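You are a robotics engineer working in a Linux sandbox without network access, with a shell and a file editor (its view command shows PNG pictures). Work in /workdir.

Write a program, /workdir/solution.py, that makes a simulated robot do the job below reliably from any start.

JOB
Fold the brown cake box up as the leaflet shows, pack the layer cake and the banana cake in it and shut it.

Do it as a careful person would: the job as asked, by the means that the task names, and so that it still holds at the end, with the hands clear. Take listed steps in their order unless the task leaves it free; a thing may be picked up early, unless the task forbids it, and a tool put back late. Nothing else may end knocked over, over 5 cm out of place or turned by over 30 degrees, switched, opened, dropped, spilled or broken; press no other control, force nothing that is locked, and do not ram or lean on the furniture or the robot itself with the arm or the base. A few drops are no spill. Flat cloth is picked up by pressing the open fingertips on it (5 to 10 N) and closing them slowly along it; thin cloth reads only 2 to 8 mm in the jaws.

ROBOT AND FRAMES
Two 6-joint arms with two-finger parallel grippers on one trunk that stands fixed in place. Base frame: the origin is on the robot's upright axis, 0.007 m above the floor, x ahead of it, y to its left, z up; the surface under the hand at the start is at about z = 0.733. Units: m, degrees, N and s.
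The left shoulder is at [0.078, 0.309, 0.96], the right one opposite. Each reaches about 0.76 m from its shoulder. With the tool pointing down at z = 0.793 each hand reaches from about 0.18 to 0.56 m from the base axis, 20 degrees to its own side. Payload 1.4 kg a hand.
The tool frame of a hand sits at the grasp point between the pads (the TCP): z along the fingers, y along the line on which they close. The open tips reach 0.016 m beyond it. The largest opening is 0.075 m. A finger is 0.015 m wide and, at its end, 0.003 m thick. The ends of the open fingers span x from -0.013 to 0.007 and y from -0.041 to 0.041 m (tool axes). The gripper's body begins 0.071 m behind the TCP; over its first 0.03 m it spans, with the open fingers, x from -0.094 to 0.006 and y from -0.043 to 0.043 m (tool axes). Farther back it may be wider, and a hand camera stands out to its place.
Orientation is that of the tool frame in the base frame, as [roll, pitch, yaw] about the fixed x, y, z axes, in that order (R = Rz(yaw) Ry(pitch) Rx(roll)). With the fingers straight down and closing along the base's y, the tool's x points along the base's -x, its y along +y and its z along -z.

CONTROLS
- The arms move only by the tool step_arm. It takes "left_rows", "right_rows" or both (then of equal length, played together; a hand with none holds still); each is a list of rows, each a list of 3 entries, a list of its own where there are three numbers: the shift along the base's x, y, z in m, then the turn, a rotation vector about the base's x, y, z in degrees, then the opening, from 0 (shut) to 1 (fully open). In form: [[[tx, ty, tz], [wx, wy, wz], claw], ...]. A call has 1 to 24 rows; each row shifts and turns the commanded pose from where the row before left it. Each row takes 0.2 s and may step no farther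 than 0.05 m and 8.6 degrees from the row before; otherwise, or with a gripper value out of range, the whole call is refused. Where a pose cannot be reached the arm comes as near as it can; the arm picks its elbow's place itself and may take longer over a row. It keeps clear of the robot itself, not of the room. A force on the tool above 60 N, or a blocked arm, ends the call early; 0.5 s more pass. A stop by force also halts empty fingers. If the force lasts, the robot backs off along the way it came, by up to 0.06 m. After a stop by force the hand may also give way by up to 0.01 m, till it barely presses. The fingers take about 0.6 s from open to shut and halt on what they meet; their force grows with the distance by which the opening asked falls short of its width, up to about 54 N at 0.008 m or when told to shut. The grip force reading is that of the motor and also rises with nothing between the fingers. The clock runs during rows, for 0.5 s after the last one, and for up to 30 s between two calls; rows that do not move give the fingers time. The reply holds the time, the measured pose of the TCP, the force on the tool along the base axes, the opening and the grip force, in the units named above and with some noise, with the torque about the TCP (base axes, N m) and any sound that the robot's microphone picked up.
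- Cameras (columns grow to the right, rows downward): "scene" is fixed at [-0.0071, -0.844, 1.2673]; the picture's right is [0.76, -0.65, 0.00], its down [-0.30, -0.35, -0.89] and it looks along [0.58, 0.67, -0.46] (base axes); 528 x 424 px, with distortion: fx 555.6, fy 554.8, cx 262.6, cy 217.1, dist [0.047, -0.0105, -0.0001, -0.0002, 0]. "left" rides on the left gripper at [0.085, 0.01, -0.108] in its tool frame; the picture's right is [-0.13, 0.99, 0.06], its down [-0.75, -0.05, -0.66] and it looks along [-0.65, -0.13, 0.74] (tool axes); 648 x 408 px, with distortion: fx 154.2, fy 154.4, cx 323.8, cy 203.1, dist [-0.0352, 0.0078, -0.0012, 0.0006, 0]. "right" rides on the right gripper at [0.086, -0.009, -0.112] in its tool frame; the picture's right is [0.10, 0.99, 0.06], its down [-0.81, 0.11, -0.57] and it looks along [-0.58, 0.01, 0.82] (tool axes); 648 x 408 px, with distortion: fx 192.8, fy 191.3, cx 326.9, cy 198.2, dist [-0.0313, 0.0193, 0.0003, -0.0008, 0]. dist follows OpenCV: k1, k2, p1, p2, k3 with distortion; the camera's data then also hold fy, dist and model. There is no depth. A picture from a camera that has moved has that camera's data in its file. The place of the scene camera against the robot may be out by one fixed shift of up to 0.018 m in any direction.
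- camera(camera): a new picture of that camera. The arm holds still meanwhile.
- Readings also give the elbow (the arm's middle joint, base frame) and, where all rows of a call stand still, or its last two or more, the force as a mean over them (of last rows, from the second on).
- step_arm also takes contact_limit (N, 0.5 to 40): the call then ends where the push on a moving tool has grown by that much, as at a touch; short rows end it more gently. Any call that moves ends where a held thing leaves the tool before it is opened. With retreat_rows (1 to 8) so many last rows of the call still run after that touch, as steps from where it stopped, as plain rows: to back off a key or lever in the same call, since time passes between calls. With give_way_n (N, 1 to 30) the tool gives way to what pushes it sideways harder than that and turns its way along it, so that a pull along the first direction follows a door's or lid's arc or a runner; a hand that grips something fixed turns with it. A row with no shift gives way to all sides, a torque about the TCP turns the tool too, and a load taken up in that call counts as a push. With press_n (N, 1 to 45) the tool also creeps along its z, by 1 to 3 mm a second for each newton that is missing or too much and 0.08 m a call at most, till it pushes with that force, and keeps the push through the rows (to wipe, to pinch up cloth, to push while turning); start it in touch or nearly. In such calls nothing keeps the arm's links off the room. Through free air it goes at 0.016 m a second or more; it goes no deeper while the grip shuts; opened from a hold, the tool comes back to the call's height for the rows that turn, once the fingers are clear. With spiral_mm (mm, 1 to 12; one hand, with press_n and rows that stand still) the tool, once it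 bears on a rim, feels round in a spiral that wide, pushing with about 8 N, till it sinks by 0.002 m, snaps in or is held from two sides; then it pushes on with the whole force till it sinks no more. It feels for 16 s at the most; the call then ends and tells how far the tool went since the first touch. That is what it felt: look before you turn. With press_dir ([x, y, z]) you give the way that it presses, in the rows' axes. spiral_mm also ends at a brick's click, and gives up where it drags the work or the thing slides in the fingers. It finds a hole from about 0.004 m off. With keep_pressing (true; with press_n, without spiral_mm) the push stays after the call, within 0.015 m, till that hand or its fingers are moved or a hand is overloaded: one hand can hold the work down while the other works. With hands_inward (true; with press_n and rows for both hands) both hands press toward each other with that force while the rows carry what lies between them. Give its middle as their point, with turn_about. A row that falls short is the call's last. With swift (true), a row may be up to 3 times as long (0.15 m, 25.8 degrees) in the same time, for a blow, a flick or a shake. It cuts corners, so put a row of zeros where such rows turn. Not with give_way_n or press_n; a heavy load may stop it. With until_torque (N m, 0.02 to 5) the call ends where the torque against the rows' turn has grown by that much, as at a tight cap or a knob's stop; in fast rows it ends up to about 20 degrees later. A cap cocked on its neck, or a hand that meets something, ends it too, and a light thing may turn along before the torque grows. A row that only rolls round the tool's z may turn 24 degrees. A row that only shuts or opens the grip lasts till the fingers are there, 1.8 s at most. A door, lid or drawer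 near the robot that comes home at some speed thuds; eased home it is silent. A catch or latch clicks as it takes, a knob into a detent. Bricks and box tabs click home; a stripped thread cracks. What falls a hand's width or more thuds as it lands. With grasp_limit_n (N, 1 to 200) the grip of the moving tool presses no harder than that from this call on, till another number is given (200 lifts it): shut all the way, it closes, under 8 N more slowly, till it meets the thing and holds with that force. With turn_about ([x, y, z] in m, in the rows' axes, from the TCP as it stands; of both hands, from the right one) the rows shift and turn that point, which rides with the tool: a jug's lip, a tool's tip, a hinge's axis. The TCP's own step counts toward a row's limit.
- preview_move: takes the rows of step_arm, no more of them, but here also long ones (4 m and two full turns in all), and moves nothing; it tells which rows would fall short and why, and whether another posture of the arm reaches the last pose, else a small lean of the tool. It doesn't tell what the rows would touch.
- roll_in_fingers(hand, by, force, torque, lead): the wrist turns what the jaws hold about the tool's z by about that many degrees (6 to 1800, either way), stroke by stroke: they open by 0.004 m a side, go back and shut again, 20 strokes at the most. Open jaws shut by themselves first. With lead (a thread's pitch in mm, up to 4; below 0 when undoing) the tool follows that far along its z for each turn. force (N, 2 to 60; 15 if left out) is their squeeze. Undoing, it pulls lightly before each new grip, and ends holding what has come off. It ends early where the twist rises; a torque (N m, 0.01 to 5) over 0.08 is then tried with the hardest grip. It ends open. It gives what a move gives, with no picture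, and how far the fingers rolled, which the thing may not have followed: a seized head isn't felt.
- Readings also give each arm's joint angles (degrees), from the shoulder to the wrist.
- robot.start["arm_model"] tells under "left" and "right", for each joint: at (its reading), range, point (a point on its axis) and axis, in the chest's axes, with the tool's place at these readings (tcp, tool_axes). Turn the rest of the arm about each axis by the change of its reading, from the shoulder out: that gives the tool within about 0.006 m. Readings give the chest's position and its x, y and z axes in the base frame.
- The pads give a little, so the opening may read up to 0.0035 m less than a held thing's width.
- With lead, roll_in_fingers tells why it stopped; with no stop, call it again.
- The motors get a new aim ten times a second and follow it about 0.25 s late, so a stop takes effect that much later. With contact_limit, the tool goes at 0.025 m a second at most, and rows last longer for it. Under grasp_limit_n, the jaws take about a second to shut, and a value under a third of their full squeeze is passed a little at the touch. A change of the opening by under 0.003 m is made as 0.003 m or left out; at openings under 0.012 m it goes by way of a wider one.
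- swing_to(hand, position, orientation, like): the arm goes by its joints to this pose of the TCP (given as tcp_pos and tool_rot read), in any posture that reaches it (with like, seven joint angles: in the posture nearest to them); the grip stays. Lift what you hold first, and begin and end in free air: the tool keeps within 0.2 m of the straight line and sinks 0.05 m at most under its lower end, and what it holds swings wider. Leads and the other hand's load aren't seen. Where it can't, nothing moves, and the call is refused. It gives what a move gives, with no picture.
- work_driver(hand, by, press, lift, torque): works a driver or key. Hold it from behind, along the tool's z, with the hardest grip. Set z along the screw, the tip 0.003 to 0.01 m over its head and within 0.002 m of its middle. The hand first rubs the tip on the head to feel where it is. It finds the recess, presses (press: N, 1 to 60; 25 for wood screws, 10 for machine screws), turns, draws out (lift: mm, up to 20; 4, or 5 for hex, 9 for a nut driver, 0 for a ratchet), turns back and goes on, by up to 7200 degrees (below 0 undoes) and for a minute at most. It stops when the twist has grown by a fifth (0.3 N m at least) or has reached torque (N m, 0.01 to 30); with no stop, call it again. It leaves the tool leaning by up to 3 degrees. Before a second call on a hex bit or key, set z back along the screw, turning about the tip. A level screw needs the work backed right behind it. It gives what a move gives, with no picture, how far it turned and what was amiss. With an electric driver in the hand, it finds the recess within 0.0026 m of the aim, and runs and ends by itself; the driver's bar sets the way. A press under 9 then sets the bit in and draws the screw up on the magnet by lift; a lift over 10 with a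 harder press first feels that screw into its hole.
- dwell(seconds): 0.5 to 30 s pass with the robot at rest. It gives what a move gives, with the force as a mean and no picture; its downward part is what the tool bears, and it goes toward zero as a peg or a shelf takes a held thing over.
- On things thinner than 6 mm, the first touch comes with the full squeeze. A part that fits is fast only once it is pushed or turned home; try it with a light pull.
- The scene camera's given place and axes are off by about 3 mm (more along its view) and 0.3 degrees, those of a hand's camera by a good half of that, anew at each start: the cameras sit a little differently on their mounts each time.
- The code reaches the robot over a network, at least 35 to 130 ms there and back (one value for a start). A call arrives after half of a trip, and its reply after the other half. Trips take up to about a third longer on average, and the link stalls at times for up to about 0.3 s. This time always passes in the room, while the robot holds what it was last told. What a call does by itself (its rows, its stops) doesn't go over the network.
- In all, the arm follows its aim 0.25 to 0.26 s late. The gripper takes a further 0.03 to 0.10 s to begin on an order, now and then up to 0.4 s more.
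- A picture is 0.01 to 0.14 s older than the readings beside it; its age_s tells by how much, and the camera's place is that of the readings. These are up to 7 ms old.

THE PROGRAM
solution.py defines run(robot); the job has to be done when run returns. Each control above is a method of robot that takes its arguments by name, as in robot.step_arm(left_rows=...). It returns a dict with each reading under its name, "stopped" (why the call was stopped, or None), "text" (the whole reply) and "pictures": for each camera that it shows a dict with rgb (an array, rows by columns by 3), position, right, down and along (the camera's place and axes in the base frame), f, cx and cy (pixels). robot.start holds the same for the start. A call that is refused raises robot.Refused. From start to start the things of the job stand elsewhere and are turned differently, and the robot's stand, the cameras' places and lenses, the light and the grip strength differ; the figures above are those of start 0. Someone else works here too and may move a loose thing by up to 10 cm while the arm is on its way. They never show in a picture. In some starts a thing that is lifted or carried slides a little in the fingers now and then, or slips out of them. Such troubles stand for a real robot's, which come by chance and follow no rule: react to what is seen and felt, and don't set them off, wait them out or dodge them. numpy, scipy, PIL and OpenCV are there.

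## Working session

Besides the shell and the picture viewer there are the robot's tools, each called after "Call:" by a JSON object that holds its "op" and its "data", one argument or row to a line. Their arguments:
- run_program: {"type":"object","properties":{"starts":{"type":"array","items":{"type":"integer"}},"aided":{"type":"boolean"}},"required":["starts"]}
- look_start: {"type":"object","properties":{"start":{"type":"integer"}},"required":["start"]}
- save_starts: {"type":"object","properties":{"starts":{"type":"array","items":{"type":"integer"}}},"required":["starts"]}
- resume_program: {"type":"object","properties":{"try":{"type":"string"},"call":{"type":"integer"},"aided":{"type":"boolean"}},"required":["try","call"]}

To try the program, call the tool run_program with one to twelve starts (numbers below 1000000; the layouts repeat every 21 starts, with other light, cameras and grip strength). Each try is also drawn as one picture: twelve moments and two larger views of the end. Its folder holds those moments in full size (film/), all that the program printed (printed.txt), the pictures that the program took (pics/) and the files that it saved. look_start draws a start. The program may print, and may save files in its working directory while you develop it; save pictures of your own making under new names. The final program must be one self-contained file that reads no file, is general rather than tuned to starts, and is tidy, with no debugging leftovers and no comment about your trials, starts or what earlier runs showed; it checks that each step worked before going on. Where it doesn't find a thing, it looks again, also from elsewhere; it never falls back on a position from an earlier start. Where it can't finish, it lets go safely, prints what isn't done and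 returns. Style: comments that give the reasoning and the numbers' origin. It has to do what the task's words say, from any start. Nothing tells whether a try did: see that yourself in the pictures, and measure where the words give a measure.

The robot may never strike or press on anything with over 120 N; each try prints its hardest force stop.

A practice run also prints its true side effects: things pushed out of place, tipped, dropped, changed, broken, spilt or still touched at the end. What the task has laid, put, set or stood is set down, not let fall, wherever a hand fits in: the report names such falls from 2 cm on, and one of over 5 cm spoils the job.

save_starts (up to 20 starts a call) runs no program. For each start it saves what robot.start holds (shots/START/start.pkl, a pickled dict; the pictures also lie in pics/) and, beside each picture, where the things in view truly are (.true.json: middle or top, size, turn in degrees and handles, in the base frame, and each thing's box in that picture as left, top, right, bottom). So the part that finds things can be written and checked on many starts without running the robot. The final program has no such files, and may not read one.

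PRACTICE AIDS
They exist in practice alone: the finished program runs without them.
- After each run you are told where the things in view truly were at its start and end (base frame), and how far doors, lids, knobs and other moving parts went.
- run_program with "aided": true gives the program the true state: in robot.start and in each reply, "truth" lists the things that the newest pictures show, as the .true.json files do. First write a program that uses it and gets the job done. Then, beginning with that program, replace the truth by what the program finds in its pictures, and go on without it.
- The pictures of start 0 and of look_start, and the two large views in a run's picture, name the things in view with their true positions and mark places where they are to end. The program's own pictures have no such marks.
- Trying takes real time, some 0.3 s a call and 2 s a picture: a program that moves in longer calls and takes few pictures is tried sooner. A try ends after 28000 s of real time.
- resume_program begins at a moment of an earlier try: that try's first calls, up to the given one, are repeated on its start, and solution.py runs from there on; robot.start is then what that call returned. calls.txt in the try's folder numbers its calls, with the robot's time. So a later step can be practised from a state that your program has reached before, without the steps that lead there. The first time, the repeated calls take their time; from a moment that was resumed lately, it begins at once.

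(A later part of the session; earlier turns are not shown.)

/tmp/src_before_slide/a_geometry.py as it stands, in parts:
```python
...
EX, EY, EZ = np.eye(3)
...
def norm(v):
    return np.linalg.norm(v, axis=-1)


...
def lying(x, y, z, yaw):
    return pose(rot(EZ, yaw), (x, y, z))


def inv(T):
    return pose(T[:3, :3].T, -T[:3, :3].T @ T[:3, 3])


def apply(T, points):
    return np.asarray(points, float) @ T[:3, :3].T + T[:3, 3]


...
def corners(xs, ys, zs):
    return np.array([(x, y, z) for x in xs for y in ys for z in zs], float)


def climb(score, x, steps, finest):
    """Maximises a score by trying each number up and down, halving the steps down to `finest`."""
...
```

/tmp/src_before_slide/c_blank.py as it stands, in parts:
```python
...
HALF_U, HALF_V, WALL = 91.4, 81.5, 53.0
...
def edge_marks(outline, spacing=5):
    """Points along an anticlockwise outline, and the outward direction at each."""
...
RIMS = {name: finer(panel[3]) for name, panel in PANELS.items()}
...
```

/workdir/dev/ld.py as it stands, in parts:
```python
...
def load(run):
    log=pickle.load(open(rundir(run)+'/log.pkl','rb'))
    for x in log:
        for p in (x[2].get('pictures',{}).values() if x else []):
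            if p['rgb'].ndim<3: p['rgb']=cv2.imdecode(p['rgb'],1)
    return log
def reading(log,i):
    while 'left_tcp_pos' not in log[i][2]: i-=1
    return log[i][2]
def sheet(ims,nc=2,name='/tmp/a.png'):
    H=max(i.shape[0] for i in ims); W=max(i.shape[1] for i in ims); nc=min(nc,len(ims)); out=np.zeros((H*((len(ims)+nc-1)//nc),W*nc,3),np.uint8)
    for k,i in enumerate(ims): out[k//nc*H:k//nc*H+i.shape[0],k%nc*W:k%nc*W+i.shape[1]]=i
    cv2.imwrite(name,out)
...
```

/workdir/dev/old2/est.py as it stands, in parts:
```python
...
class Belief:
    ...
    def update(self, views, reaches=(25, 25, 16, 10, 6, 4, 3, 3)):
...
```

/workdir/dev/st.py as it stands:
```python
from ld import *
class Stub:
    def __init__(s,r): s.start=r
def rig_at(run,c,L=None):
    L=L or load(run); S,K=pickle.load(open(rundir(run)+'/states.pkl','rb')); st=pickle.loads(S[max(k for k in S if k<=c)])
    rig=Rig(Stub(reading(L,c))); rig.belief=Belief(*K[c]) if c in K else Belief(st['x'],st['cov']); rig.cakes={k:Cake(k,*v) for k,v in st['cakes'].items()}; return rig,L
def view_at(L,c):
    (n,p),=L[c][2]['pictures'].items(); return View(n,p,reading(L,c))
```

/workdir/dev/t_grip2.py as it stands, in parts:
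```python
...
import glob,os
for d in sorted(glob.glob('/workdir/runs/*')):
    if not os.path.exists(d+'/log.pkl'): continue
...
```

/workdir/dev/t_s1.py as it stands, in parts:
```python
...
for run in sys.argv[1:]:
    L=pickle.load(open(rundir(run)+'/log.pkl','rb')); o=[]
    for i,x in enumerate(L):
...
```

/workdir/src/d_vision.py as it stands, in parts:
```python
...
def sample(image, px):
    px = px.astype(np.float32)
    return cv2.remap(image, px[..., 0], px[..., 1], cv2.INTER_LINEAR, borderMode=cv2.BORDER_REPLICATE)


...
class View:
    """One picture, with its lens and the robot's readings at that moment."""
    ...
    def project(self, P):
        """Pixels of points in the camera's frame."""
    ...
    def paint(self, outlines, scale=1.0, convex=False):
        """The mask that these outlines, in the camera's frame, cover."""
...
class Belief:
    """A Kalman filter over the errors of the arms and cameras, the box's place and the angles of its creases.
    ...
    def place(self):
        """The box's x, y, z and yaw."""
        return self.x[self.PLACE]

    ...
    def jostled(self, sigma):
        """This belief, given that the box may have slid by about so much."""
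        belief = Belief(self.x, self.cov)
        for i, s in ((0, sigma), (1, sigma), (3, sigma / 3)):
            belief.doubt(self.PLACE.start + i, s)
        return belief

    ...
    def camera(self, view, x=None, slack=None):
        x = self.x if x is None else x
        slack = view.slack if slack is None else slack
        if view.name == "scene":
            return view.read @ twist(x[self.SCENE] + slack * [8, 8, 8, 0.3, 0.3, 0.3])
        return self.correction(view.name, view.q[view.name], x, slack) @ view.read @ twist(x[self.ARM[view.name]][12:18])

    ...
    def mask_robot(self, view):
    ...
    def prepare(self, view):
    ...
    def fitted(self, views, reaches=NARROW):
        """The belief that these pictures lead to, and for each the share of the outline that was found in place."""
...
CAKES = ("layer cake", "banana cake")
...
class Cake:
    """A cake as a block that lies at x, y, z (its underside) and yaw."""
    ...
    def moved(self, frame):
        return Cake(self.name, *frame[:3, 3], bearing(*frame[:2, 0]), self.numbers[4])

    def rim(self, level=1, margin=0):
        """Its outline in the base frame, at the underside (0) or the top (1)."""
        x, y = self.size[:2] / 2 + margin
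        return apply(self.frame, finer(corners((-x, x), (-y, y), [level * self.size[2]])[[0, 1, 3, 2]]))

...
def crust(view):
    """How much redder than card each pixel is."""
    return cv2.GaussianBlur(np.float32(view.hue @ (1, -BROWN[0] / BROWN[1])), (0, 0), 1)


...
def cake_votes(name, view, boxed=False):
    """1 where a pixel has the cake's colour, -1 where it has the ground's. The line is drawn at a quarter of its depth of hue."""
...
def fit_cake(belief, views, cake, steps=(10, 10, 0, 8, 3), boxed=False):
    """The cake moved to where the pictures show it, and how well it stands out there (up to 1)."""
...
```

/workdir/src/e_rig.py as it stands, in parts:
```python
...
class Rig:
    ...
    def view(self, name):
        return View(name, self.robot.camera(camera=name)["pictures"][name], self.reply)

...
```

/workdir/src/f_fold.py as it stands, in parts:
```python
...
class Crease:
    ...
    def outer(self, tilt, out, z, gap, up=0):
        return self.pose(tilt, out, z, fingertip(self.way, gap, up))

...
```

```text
truly, at the end (base frame, m): brown cake box wall top middle [0.487, 0.078, 0.788], turned to 82.7 degrees (shut 90.0, open 0.0); brown cake box front wall middle [0.488, 0.081, 0.762], turned to 89.5 degrees (shut 90.0, open 0.0); brown cake box inner wall middle [0.487, 0.074, 0.763], turned to 96.5 degrees (shut 90.0, open 0.0); brown cake box right side middle [0.387, 0.01, 0.762], turned to 89.4 degrees (shut 90.0, open 0.0); brown cake box right lid wing middle [0.395, 0.005, 0.768], turned to 97.7 degrees (shut 90.0, open 0.0); brown cake box lid middle [0.478, -0.008, 0.788], turned to 92.1 degrees (shut 90.0, open 0.0); brown cake box back wall middle [0.47, -0.083, 0.762], turned to 87.6 degrees (shut 90.0, open 0.0); brown cake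 box left side middle [0.57, -0.011, 0.762], turned to 89.4 degrees (shut 90.0, open 0.0)
truly, parts that move: brown cake box right front ear turns from 90 (shut) to 0 (open) degrees: -0 at the start, -36.3 to 149.1 on the way, 89.6 at the end; brown cake box right side turns from 90 (shut) to 0 (open) degrees: 0 at the start, 0 to 148.7 on the way, 89.4 at the end; brown cake box front wall turns from 90 (shut) to 0 (open) degrees: -0 at the start, -1.3 to 90.5 on the way, 89.5 at the end; brown cake box wall top turns from 90 (shut) to 0 (open) degrees: -0 at the start, -0.1 to 98.1 on the way, 82.7 at the end; brown cake box inner wall turns from 90 (shut) to 0 (open) degrees: -0 at the start, -0 to 106.3 on the way, 96.5 at the end; brown cake box right back ear turns from 90 (shut) to 0 (open) degrees: 0 at the start, -36.3 to 153.5 on the way, 89.5 at the end; brown cake box left front ear turns from 90 (shut) to 0 (open) degrees: -0 at the start, -27.8 to 145.6 on the way, 89.6 at the end; brown cake box back wall turns from 90 (shut) to 0 (open) degrees: -0 at the start, -1 to 90.5 on the way, 87.6 at the end
The box is folded, packed and shut.

start 81: the program ran to its end; ended at 1387 s after 886 calls; force stops 0; side effects: none; picture: runs/095_start81/film.png
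truly, at the start (base frame, m): brown cake box middle [0.482, -0.217, 0.748], turned -156.0 degrees; layer cake middle [0.657, 0.047, 0.762], turned -26.0 degrees; brown cake box inside top [0.483, -0.219, 0.749], turned -156.0 degrees; banana cake middle [0.5, 0.139, 0.762], turned -86.0 degrees; brown cake box right front ear middle [0.33, -0.168, 0.748], turned to -0.0 degrees (shut 90.0, open 0.0); brown cake box right side middle [0.375, -0.266, 0.748], turned to 0.0 degrees (shut 90.0, open 0.0); brown cake box front wall middle [0.437, -0.119, 0.748], turned to -0.0 degrees (shut 90.0, open 0.0); brown cake box wall top middle [0.425, -0.092, 0.748], turned to -0.0 degrees (shut 90.0, open 0.0); brown cake box inner wall middle [0.413, -0.065, 0.748], turned to -0.0 degrees (shut 90.0, open 0.0); brown cake box right back ear middle [0.419, -0.364, 0.748], turned to 0.0 degrees (shut 90.0, open 0.0); brown cake box left front ear middle [0.545, -0.071, 0.748], turned to -0.0 degrees (shut 90.0, open 0.0); brown cake box back wall middle [0.527, -0.316, 0.748], turned to -0.0 degrees (shut 90.0, open 0.0); brown cake box left side middle [0.59, -0.168, 0.748], turned to 0.0 degrees (shut 90.0, open 0.0); brown cake box left back ear middle [0.634, -0.266, 0.748], turned to 0.0 degrees (shut 90.0, open 0.0); brown cake box right lid wing middle [0.473, -0.457, 0.748], turned to 0.0 degrees (shut 90.0, open 0.0); brown cake box lid middle [0.57, -0.41, 0.748], turned to 0.0 degrees (shut 90.0, open 0.0)
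truly, at the end (base frame, m): brown cake box middle [0.453, 0.006, 0.748], turned 177.0 degrees; layer cake middle [0.449, -0.029, 0.765], turned -3.0 degrees; brown cake box inside top [0.453, 0.004, 0.749], turned 177.0 degrees; banana cake middle [0.452, 0.035, 0.765], turned -2.0 degrees; brown cake box lid flap middle [0.442, -0.213, 0.912], turned to 66.2 degrees (shut 90.0, open 0.0); brown cake box right lid wing middle [0.36, -0.152, 0.853], turned to 96.3 degrees (shut 90.0, open 0.0); brown cake box lid middle [0.444, -0.169, 0.837], turned to 6.4 degrees (shut 90.0, open 0.0); brown cake box wall top middle [0.457, 0.084, 0.801], turned to 81.1 degrees (shut 90.0, open 0.0); brown cake box front wall middle [0.458, 0.088, 0.774], turned to 89.5 degrees (shut 90.0, open 0.0); brown cake box inner wall middle [0.457, 0.081, 0.776], turned to 98.0 degrees (shut 90.0, open 0.0); brown cake box left lid wing middle [0.528, -0.161, 0.853], turned to 101.5 degrees (shut 90.0, open 0.0); brown cake box right side middle [0.362, 0.011, 0.774], turned to 89.8 degrees (shut 90.0, open 0.0); brown cake box back wall middle [0.448, -0.096, 0.765], turned to 39.8 degrees (shut 90.0, open 0.0); brown cake box right back ear middle [0.387, -0.069, 0.774], turned to 90.0 degrees (shut 90.0, open 0.0); brown cake box left back ear middle [0.512, -0.077, 0.775], turned to 86.2 degrees (shut 90.0, open 0.0); brown cake box left side middle [0.545, 0.001, 0.774], turned to 88.9 degrees (shut 90.0, open 0.0)
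truly, parts that move: brown cake box right front ear turns from 90 (shut) to 0 (open) degrees: -0 at the start, -14.6 to 148.5 on the way, 89.6 at the end; brown cake box right side turns from 90 (shut) to 0 (open) degrees: 0 at the start, 0 to 141.7 on the way, 89.8 at the end; brown cake box front wall turns from 90 (shut) to 0 (open) degrees: -0 at the start, -1 to 90.7 on the way, 89.5 at the end; brown cake box wall top turns from 90 (shut) to 0 (open) degrees: -0 at the start, -0 to 97.7 on the way, 81.1 at the end; brown cake box inner wall turns from 90 (shut) to 0 (open) degrees: -0 at the start, -0 to 109.2 on the way, 98 at the end; brown cake box right back ear turns from 90 (shut) to 0 (open) degrees: 0 at the start, -14.5 to 154 on the way, 90 at the end; brown cake box left front ear turns from 90 (shut) to 0 (open) degrees: -0 at the start, -25.3 to 149 on the way, 89.6 at the end; brown cake box back wall turns from 90 (shut) to 0 (open) degrees: -0 at the start, -0.8 to 40.5 on the way, 39.8 at the end
Stopped, because the banana cake cannot be found. Not done: pack the banana cake, shut the box

start 82: the program ran to its end; ended at 1364 s after 924 calls; force stops 0; side effects: none; picture: runs/095_start82/film.png
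truly, at the start (base frame, m): brown cake box middle [0.424, -0.349, 0.748], turned -170.0 degrees; layer cake middle [0.49, -0.06, 0.763], turned 20.0 degrees; brown cake box inside top [0.424, -0.351, 0.749], turned -170.0 degrees; banana cake middle [0.473, 0.077, 0.763], turned 67.0 degrees; brown cake box right side middle [0.308, -0.37, 0.748], turned to 0.0 degrees (shut 90.0, open 0.0); brown cake box right front ear middle [0.289, -0.264, 0.748], turned to -0.0 degrees (shut 90.0, open 0.0); brown cake box front wall middle [0.405, -0.243, 0.748], turned to -0.0 degrees (shut 90.0, open 0.0); brown cake box wall top middle [0.4, -0.213, 0.748], turned to -0.0 degrees (shut 90.0, open 0.0); brown cake box right back ear middle [0.327, -0.476, 0.748], turned to 0.0 degrees (shut 90.0, open 0.0); brown cake box inner wall middle [0.394, -0.184, 0.748], turned to -0.0 degrees (shut 90.0, open 0.0); brown cake box back wall middle [0.443, -0.456, 0.748], turned to -0.0 degrees (shut 90.0, open 0.0); brown cake box left side middle [0.54, -0.328, 0.748], turned to 0.0 degrees (shut 90.0, open 0.0); brown cake box left front ear middle [0.521, -0.222, 0.748], turned to -0.0 degrees (shut 90.0, open 0.0); brown cake box right lid wing middle [0.356, -0.579, 0.748], turned to 0.0 degrees (shut 90.0, open 0.0); brown cake box left back ear middle [0.559, -0.434, 0.748], turned to 0.0 degrees (shut 90.0, open 0.0); brown cake box lid middle [0.462, -0.557, 0.748], turned to 0.0 degrees (shut 90.0, open 0.0)
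truly, at the end (base frame, m): brown cake box wall top middle [0.472, 0.092, 0.802], turned to 80.2 degrees (shut 90.0, open 0.0); brown cake box front wall middle [0.472, 0.095, 0.775], turned to 89.5 degrees (shut 90.0, open 0.0); brown cake box inner wall middle [0.472, 0.088, 0.776], turned to 98.9 degrees (shut 90.0, open 0.0); brown cake box right side middle [0.379, 0.016, 0.775], turned to 89.5 degrees (shut 90.0, open 0.0); brown cake box right lid wing middle [0.386, 0.012, 0.781], turned to 97.2 degrees (shut 90.0, open 0.0); brown cake box lid middle [0.471, 0.007, 0.801], turned to 92.1 degrees (shut 90.0, open 0.0); brown cake box back wall middle [0.469, -0.069, 0.775], turned to 87.6 degrees (shut 90.0, open 0.0); brown cake box left side middle [0.562, 0.012, 0.775], turned to 89.4 degrees (shut 90.0, open 0.0)
truly, parts that move: brown cake box right side turns from 90 (shut) to 0 (open) degrees: 0 at the start, 0 to 147.5 on the way, 89.5 at the end; brown cake box right front ear turns from 90 (shut) to 0 (open) degrees: -0 at the start, -31 to 148.2 on the way, 89.6 at the end; brown cake box front wall turns from 90 (shut) to 0 (open) degrees: -0 at the start, -0.8 to 90.5 on the way, 89.5 at the end; brown cake box wall top turns from 90 (shut) to 0 (open) degrees: -0 at the start, -0.1 to 97.8 on the way, 80.2 at the end; brown cake box right back ear turns from 90 (shut) to 0 (open) degrees: 0 at the start, -30.9 to 152.6 on the way, 89.5 at the end; brown cake box inner wall turns from 90 (shut) to 0 (open) degrees: -0 at the start, -0 to 110.2 on the way, 98.9 at the end; brown cake box back wall turns from 90 (shut) to 0 (open) degrees: -0 at the start, -1.7 to 90.5 on the way, 87.6 at the end; brown cake box left side turns from 90 (shut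) to 0 (open) degrees: 0 at the start, 0 to 148 on the way, 89.4 at the end
The box is folded, packed and shut.
```

```bash
cd /workdir/dev; for r in 095_start78 095_start81; do sed 's/LEFT //g' ../runs/$r/notes.txt | tail -2 | cut -c1-1100; done; cat t_boxed.py pic.py
```

```text
[820] CARRY:l:p25r0o0>463,-34 <717 lay q89 -1,5,-1> grip 48.5/46.7+0 4.9N carry_cake: lay464,-36,754,0 <757 84,87 2,3,1> <757 lay q40 25,-5,13> CARRY:l:p30r0o0>465,-33 <760 lay q89 0,2,1> UPSET( carry_cake@760) <765 83,84 2,3,1> <765 lay q41 26,-4,13> CARRY:l:p30r0o0>465,-33 <768 lay q88 0,2,1> UPSET( carry_cake@768) <773 82,85 3,3,1> <773 lay q43 27,-2,11> CARRY:l:p25r0o0>465,-33 <776 lay q84 -3,0,1> UPSET( carry_cake@776) <781 86,85 2,3,1> <781 lay q47 26,-2,12> CARRY:l:p25r0o0>465,-33 <784 lay q84 0,2,2> UPSET( carry_cake@784) <789 87,86 2,3,1> <789 lay q45 27,-1,12> CARRY:l:p25r0o0>464,-33 <793 lay q85 -1,1,0> UPSET( carry_cake@793) <798 81,84 2,4,1> <798 lay q49 25,-1,11> CARRY:l:p25r0o0>465,-32 <801 lay q82 5,1,0> UPSET( carry_cake@801) <806 84,86 2,3,1> <806 lay q36 29,-4,14> CARRY:l:p30r0o0>464,-33 <810 lay q85 8,1,2> UPSET( carry_cake@810) <815 86,87 1,3,1> <815 lay q43 23,-3,12> CARRY:l:p25r0o0>464,-33 <818 lay q82 0,2,3> UPSET( carry_cake@818) FAILED the layer cake does not get into the box 
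[830] LIMIT(rest/travel J4 24) END  cpu 32
[877] <857 no ban-12> <860 no ban18> <863 no ban28> <865 no ban26> <867 no ban18> <869 no ban13> <871 no ban22> <873 no ban22> <875 no ban44> <877 no ban23> FAILED the banana cake cannot be found 
[886] END  cpu 41
from st import *
import re
for run in sys.argv[1:]:
    L=load(run); t=open(rundir(run)+'/notes.txt').read(); o=[]
    for c in map(int,re.findall(r'<(\d+) [\d,]+ [^>]*> <\1 (?:lay|ban)',t)):
        rig,L=rig_at(run,c,L); v=view_at(L,c-1); b=rig.belief.jostled(10).fitted([v])[0]; th={x['name']:x for x in L[c][2].get('truth',[])+L[c-1][2].get('truth',[])}
        for n,vv in zip(CAKES,(-36,24)):
            k,q=fit_cake(b,[v],Cake(n,*apply(b.box,(0,vv,1.5)),b.place[3],rig.cakes[n].numbers[4]),(10,10,0,8,0),True)
            e=(k.numbers[:2]-b.place[:2])-1000*(np.array(th[n]['centre'])-th['brown cake box']['centre'])[:2] if n in th else np.ones(2)*99
            o.append('%s%d'%(n[0],100*q)+('(%d,%d)'%tuple(e) if norm(e)<40 else 'x'))
    print(run,*o)
"""pic.py RUN name[:x0,y0,x1,y1] ... : montage of a run's pictures (hand pictures upright) to /tmp/a.png"""
import sys,glob,cv2,numpy as np
d=sorted(glob.glob('/workdir/runs/%s*'%(sys.argv[1] if sys.argv[1]!='.' else '')),key=lambda s:int(s.split('/')[-1].split('_')[0]))[-1]
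ims=[]
from ld import load; log=load(sys.argv[1])
for a in sys.argv[2:]:
    n,*c=a.split(':')
    if n[0]=='f': f='film'; im=cv2.imread(glob.glob(d+'/film/%s_*.png'%n[1:])[0])
    else:
        i=int(n.rstrip('lrs')); want=n[-1] if n[-1] in 'lrs' else 'lrs'
        while not [k for k in log[i][2]['pictures'] if k[0] in want]: i+=1
        f=[k for k in log[i][2]['pictures'] if k[0] in want][0]; im=log[i][2]['pictures'][f]['rgb'][...,::-1]; n='%d %s'%(i,f)
    if 'left' in f or 'right' in f: im=im[::-1,::-1]
    if c: x0,y0,x1,y1=map(int,c[0].split(',')); im=im[y0:y1,x0:x1]
    s=min(600/im.shape[1],430/im.shape[0]); im=cv2.resize(im,None,fx=s,fy=s,interpolation=cv2.INTER_CUBIC)
    cv2.putText(im,n,(4,16),0,0.55,(0,255,255),2); ims.append(im)
H=max(i.shape[0] for i in ims); W=max(i.shape[1] for i in ims); nc=min(len(ims),2 if len(ims)<=4 else 3)
out=np.zeros((H*((len(ims)+nc-1)//nc),W*nc,3),np.uint8)
for k,i in enumerate(ims): out[k//nc*H:k//nc*H+i.shape[0],k%nc*W:k%nc*W+i.shape[1]]=i
cv2.imwrite('/tmp/a.png',out)
```

```bash
cd /workdir/dev; cat st.py; sed 's/LEFT //g' ../runs/095_start81/notes.txt | tail -4 | cut -c1-500; grep -c "" ../runs/095_start81/notes.txt
```

```text
from ld import *
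class Stub:
    def __init__(s,r): s.start=r
def rig_at(run,c,L=None):
    L=L or load(run); S,K=pickle.load(open(rundir(run)+'/states.pkl','rb')); st=pickle.loads(S[max(k for k in S if k<=c)])
    rig=Rig(Stub(reading(L,c))); rig.belief=Belief(*K[c]) if c in K else Belief(st['x'],st['cov']); rig.cakes={k:Cake(k,*v) for k,v in st['cakes'].items()}; return rig,L
def view_at(L,c):
    (n,p),=L[c][2]['pictures'].items(); return View(n,p,reading(L,c))
[794] <794 87,81 -2,3,0> <794 ban q0 -16,-382,56> 
[850] CARRY:b:p20r0o0>462,35 <804 ban q95 -2,3,0> grip 45.9/45.7+0 4.6N carry_cake: ban452,35,765,0 <850 89,85 -3,2,0> <850 ban q2 -1,-7,0> 
[877] <857 no ban-12> <860 no ban18> <863 no ban28> <865 no ban26> <867 no ban18> <869 no ban13> <871 no ban22> <873 no ban22> <875 no ban44> <877 no ban23> FAILED the banana cake cannot be found 
[886] END  cpu 41
45
```

```bash
cd /workdir/dev; cat > t_b2.py <<'EOF'
"""t_b2.py RUN:CALL:l|b ...: the check of a cake in the box"""
from st import *
ims=[]
for a in sys.argv[1:]:
    run,c,k=a.split(':'); c=int(c); rig,L=rig_at(run,c); v=view_at(L,c-1); b=rig.belief.jostled(10).fitted([v])[0]
    n=CAKES[k=='b']; vv=(-37,28)[k=='b']; raw=v.rgb[...,::-1].astype(np.uint8).copy()
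    cake,q=fit_cake(b,[v],Cake(n,*apply(b.box,(0,vv,1.5)),b.place[3],rig.cakes[n].numbers[4]),(10,10,0,8,0),True); print(q)
    vo=cake_votes(n,v,True); im=cv2.cvtColor(np.uint8(127+127*vo),cv2.COLOR_GRAY2BGR); T=inv(b.camera(v))
    px=v.project(apply(T,cake.rim())); cv2.polylines(im,[np.int32(px)],True,(0,0,255),1)
    cr=cv2.cvtColor(np.uint8(np.clip(127+600*crust(v),0,255)),cv2.COLOR_GRAY2BGR)
    x,y=np.int32(v.project(apply(T@b.box,(0,0,53)))); x0,y0=max(0,x-130),max(0,y-120)
    ims+=[cv2.resize(i[y0:y0+230,x0:x0+260][::-1,::-1],None,fx=1.5,fy=1.5) for i in (raw,im,cr)]
sheet(ims,3)
EOF
./py t_b2.py 095_start78:757:l 095_start81:850:b
```

```text
0.3878192
-0.22077923
```

View /tmp/a.png

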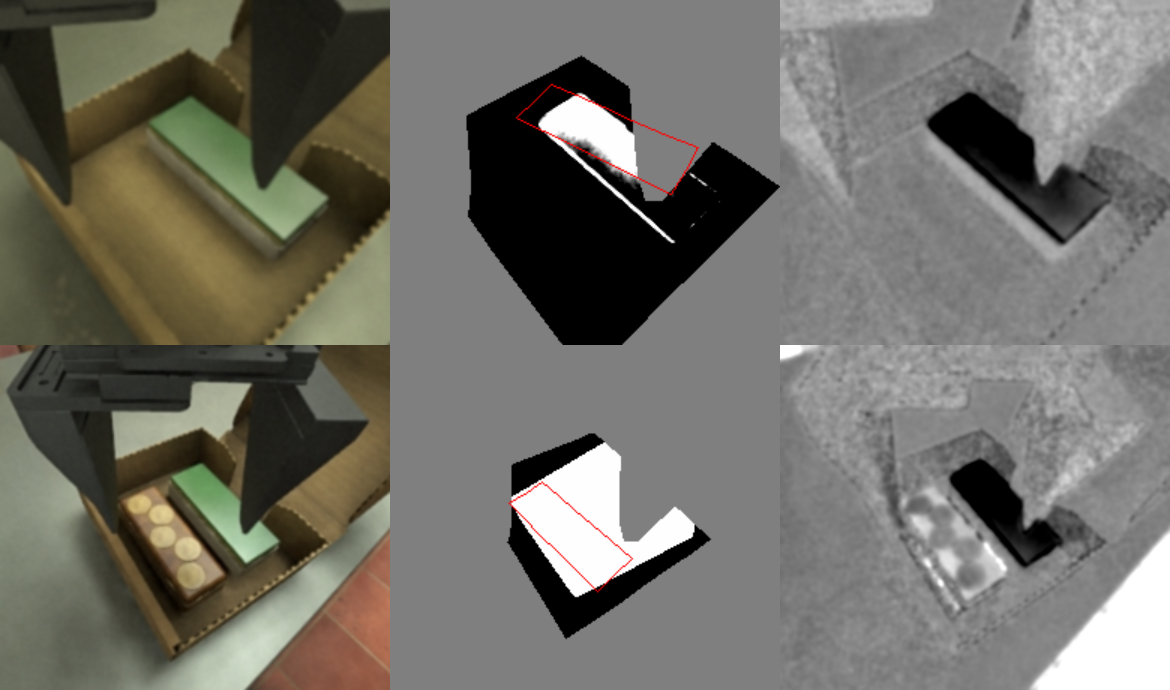

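```bash
cd /workdir/dev; cat > t_b3.py <<'EOF'
"""collects the looks into the box"""
from st import *
import re,os
from multiprocessing import Pool
def one(d):
    run=os.path.basename(d); out=[]
    if not os.path.exists(d+'/log.pkl'): return out
    t=open(d+'/notes.txt').read(); cs=list(map(int,re.findall(r'<(\d+) [\d,]+ [^>]*> <\1 (?:lay|ban)',t)))[:5]
    if not cs: return out
    try:
        L=load(run)
        for c in cs:
            rig,L=rig_at(run,c,L); v=view_at(L,c-1); b=rig.belief.jostled(10).fitted([v])[0]; th={}
            for x in L[:c+1]:
                if x: th.update({y['name']:y for y in x[2].get('truth',[])})
            (n,p),=L[c-1][2]['pictures'].items(); r={k:w for k,w in reading(L,c-1).items() if k not in('pictures','truth')}
            out.append(dict(run=run,c=c,n=n,p=p,r=r,x=b.x,slack=v.slack,size={k:w.numbers[4] for k,w in rig.cakes.items()},
              true={k:np.r_[1000*(np.array(th[k]['centre'])-th['brown cake box']['centre'])[:2],th[k]['yaw']] for k in CAKES if k in th}))
    except Exception as e: print(run,repr(e))
    return out
ds=[d for d in sorted(glob.glob('/workdir/runs/*')) if int(os.path.basename(d).split('_')[0])>=70]
D=sum(Pool(2).map(one,ds),[]); pickle.dump(D,open('/tmp/boxed.pkl','wb')); print(len(D),len({d['run'] for d in D}),len({d['run'].split('_')[1] for d in D}))
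EOF
time ./py t_b3.py; cp /tmp/boxed.pkl /workdir/dev/boxed.pkl
```

```text
212 52 46
real	0m32.559s
user	0m55.456s
sys	0m2.407s
```

```bash
cd /workdir/dev; cat > bx.py <<'EOF'
from st import *
D=pickle.load(open('/workdir/dev/boxed.pkl','rb'))
def item(d):
    b=Belief(d['x']); v=b.prepare(View(d['n'],d['p'],d['r'])); v.slack=d['slack']; return b,v
def inbox(d,n): return n in d['true'] and norm(d['true'][n][:2])<70
def crop(b,v,im,s=150):
    px=v.project(apply(inv(b.camera(v))@b.box,RIMS['base']+WALL*EZ)); (x0,y0),(x1,y1)=np.maximum(0,np.int32(px.min(0))),np.int32(px.max(0))
    return cv2.resize(np.ascontiguousarray(im[y0:y1,x0:x1][::-1,::-1]),(s,s),interpolation=cv2.INTER_AREA)
EOF
cat > t_b4.py <<'EOF'
from bx import *
ims=[]; seen=set()
for d in D[::-1]:
    s=d['run'].split('start')[1]
    if inbox(d,'banana cake') and s not in seen:
        seen.add(s); b,v=item(d); im=crop(b,v,v.rgb[...,::-1].astype(np.uint8),160); cv2.putText(im,s,(2,12),0,.45,(0,255,255),1); ims.append(im)
sheet(ims,8)
EOF
./py t_b4.py
```

```text
(no output)
```

View /tmp/a.png

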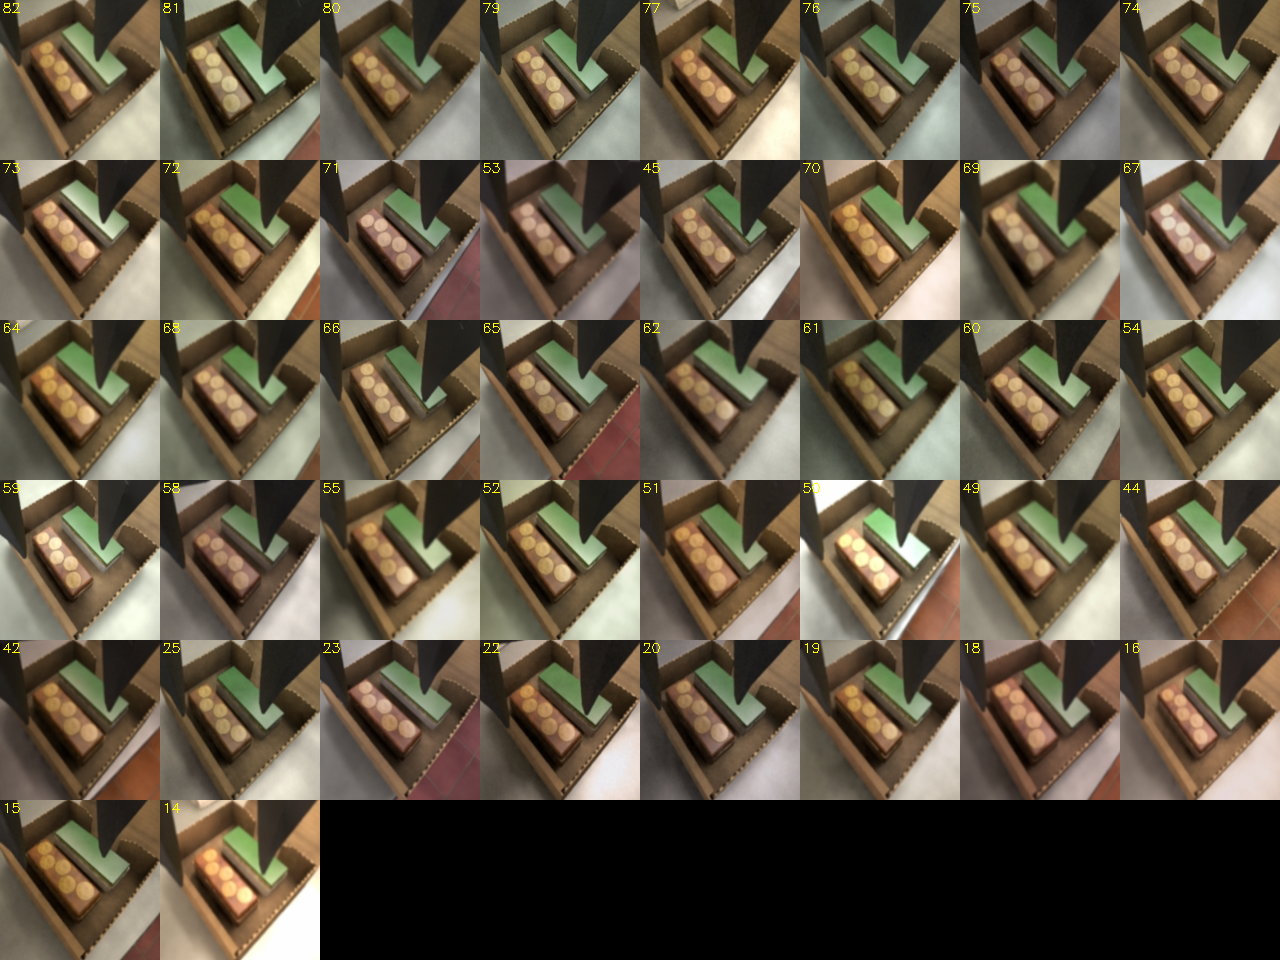

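```bash
cd /workdir/dev; cat > t_b5.py <<'EOF'
from bx import *
def fit_packed(belief, view, cake):
    belief.mask_robot(view)
    T = inv(belief.camera(view))
    clear = view.clear * view.paint([apply(T @ belief.box, 0.92 * RIMS["base"] + WALL * EZ)])
    tone = np.float32(np.log(view.rgb + 8) @ ((-1, 2, 0) if cake.name == "layer cake" else (2, -1, 0)))
    points, outward = edge_marks(corners(*np.outer(cake.size[:2], (-0.5, 0.5)), cake.size[2:])[[0, 2, 3, 1]])
    bands = points + np.array([-BB[2], -BB[1], -BB[0], *BB])[:, None, None] * outward

    def contrast(place):
        px = view.project(apply(T @ lying(*place), bands))
        tones, seen = sample(tone, px), sample(clear, px)
        seen = seen[:3] * seen[:2:-1]
        return (seen * np.clip((tones[:3] - tones[:2:-1]) / SC, -1, 1)).sum() / max(seen.sum(), 0.6 * seen.size)

    guesses = [cake.numbers[:4] + (x, y, 0, yaw) for x, y, yaw in itertools.product(range(-24, 25, 8), repeat=3)]
    place = climb(contrast, max(guesses, key=contrast), (4, 4, 0, 4), 0.4)
    return cake.moved(lying(*place)), contrast(place)
rng=np.random.default_rng(0)
items=[(d,*item(d)) for d in D]
for BB,SC in (((2,4,7),.3),((2,4,7),.5),((2,5,9),.7)):
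  R={}
  for d,b,v in items:
    for n,vv in zip(CAKES,(-37,28)):
        if n=='banana cake' and not inbox(d,'layer cake'): continue
        here=inbox(d,n); o=rng.uniform(-1,1,3)*(15,12,15)*here
        k,q=fit_packed(b,v,Cake(n,*apply(b.box,(o[0],vv+o[1],1.5)),b.place[3]+o[2],d['size'][n]))
        e=np.r_[k.numbers[:2]-b.place[:2]-d['true'][n][:2],(k.numbers[3]-d['true'][n][2]+90)%180-90] if here else np.zeros(3)
        R.setdefault((n,here),[]).append((q,*e,d['run'],d['c']))
  print(BB,SC)
  for k,r in R.items():
    a=np.array([x[:4] for x in r]); print(' ',k,len(r),'q',(100*np.percentile(a[:,0],(0,5,50,95,100))).round(),*(['mean',a[:,1:].mean(0),'sd',a[:,1:].std(0),'max',np.abs(a[:,1:]).max(0)] if k[1] else []))
EOF
time ./py t_b5.py
```

```text
(2, 4, 7) 0.3
  ('layer cake', np.False_) 55 q [36. 38. 42. 46. 47.]
  ('layer cake', np.True_) 157 q [ 75.  93. 100. 100. 100.] mean [ 0.8 -2.6 -0.1] sd [2.5 1.8 1.2] max [19.3  8.2  6.8]
  ('banana cake', np.False_) 110 q [45. 47. 54. 59. 62.]
  ('banana cake', np.True_) 47 q [ 82.  88.  97. 100. 100.] mean [ 0.9 -0.3 -0.2] sd [2.1 1.3 1.5] max [7.3 5.8 4.8]
(2, 4, 7) 0.5
  ('layer cake', np.False_) 55 q [27. 29. 34. 38. 39.]
  ('layer cake', np.True_) 157 q [ 67.  89. 100. 100. 100.] mean [ 0.7 -2.8 -0.1] sd [2.2 1.7 1.1] max [9.8 7.2 8. ]
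  ('banana cake', np.False_) 110 q [35. 36. 42. 49. 50.]
  ('banana cake', np.True_) 47 q [71. 81. 92. 97. 98.] mean [ 1.3 -0.5 -0.2] sd [1.9 1.5 1.1] max [5.6 5.3 4. ]
(2, 5, 9) 0.7
  ('layer cake', np.False_) 55 q [22. 24. 29. 34. 35.]
  ('layer cake', np.True_) 157 q [ 70.  79.  95. 100. 100.] mean [ 0.8 -2.8  0.1] sd [2.  1.4 0.6] max [8.6 6.6 1.9]
  ('banana cake', np.False_) 110 q [27. 28. 34. 41. 43.]
  ('banana cake', np.True_) 47 q [67. 74. 85. 92. 93.] mean [ 1.5 -0.6 -0.4] sd [1.9 1.5 1. ] max [5.8 5.5 3.9]
real	0m39.121s
user	0m35.578s
sys	0m3.532s
```

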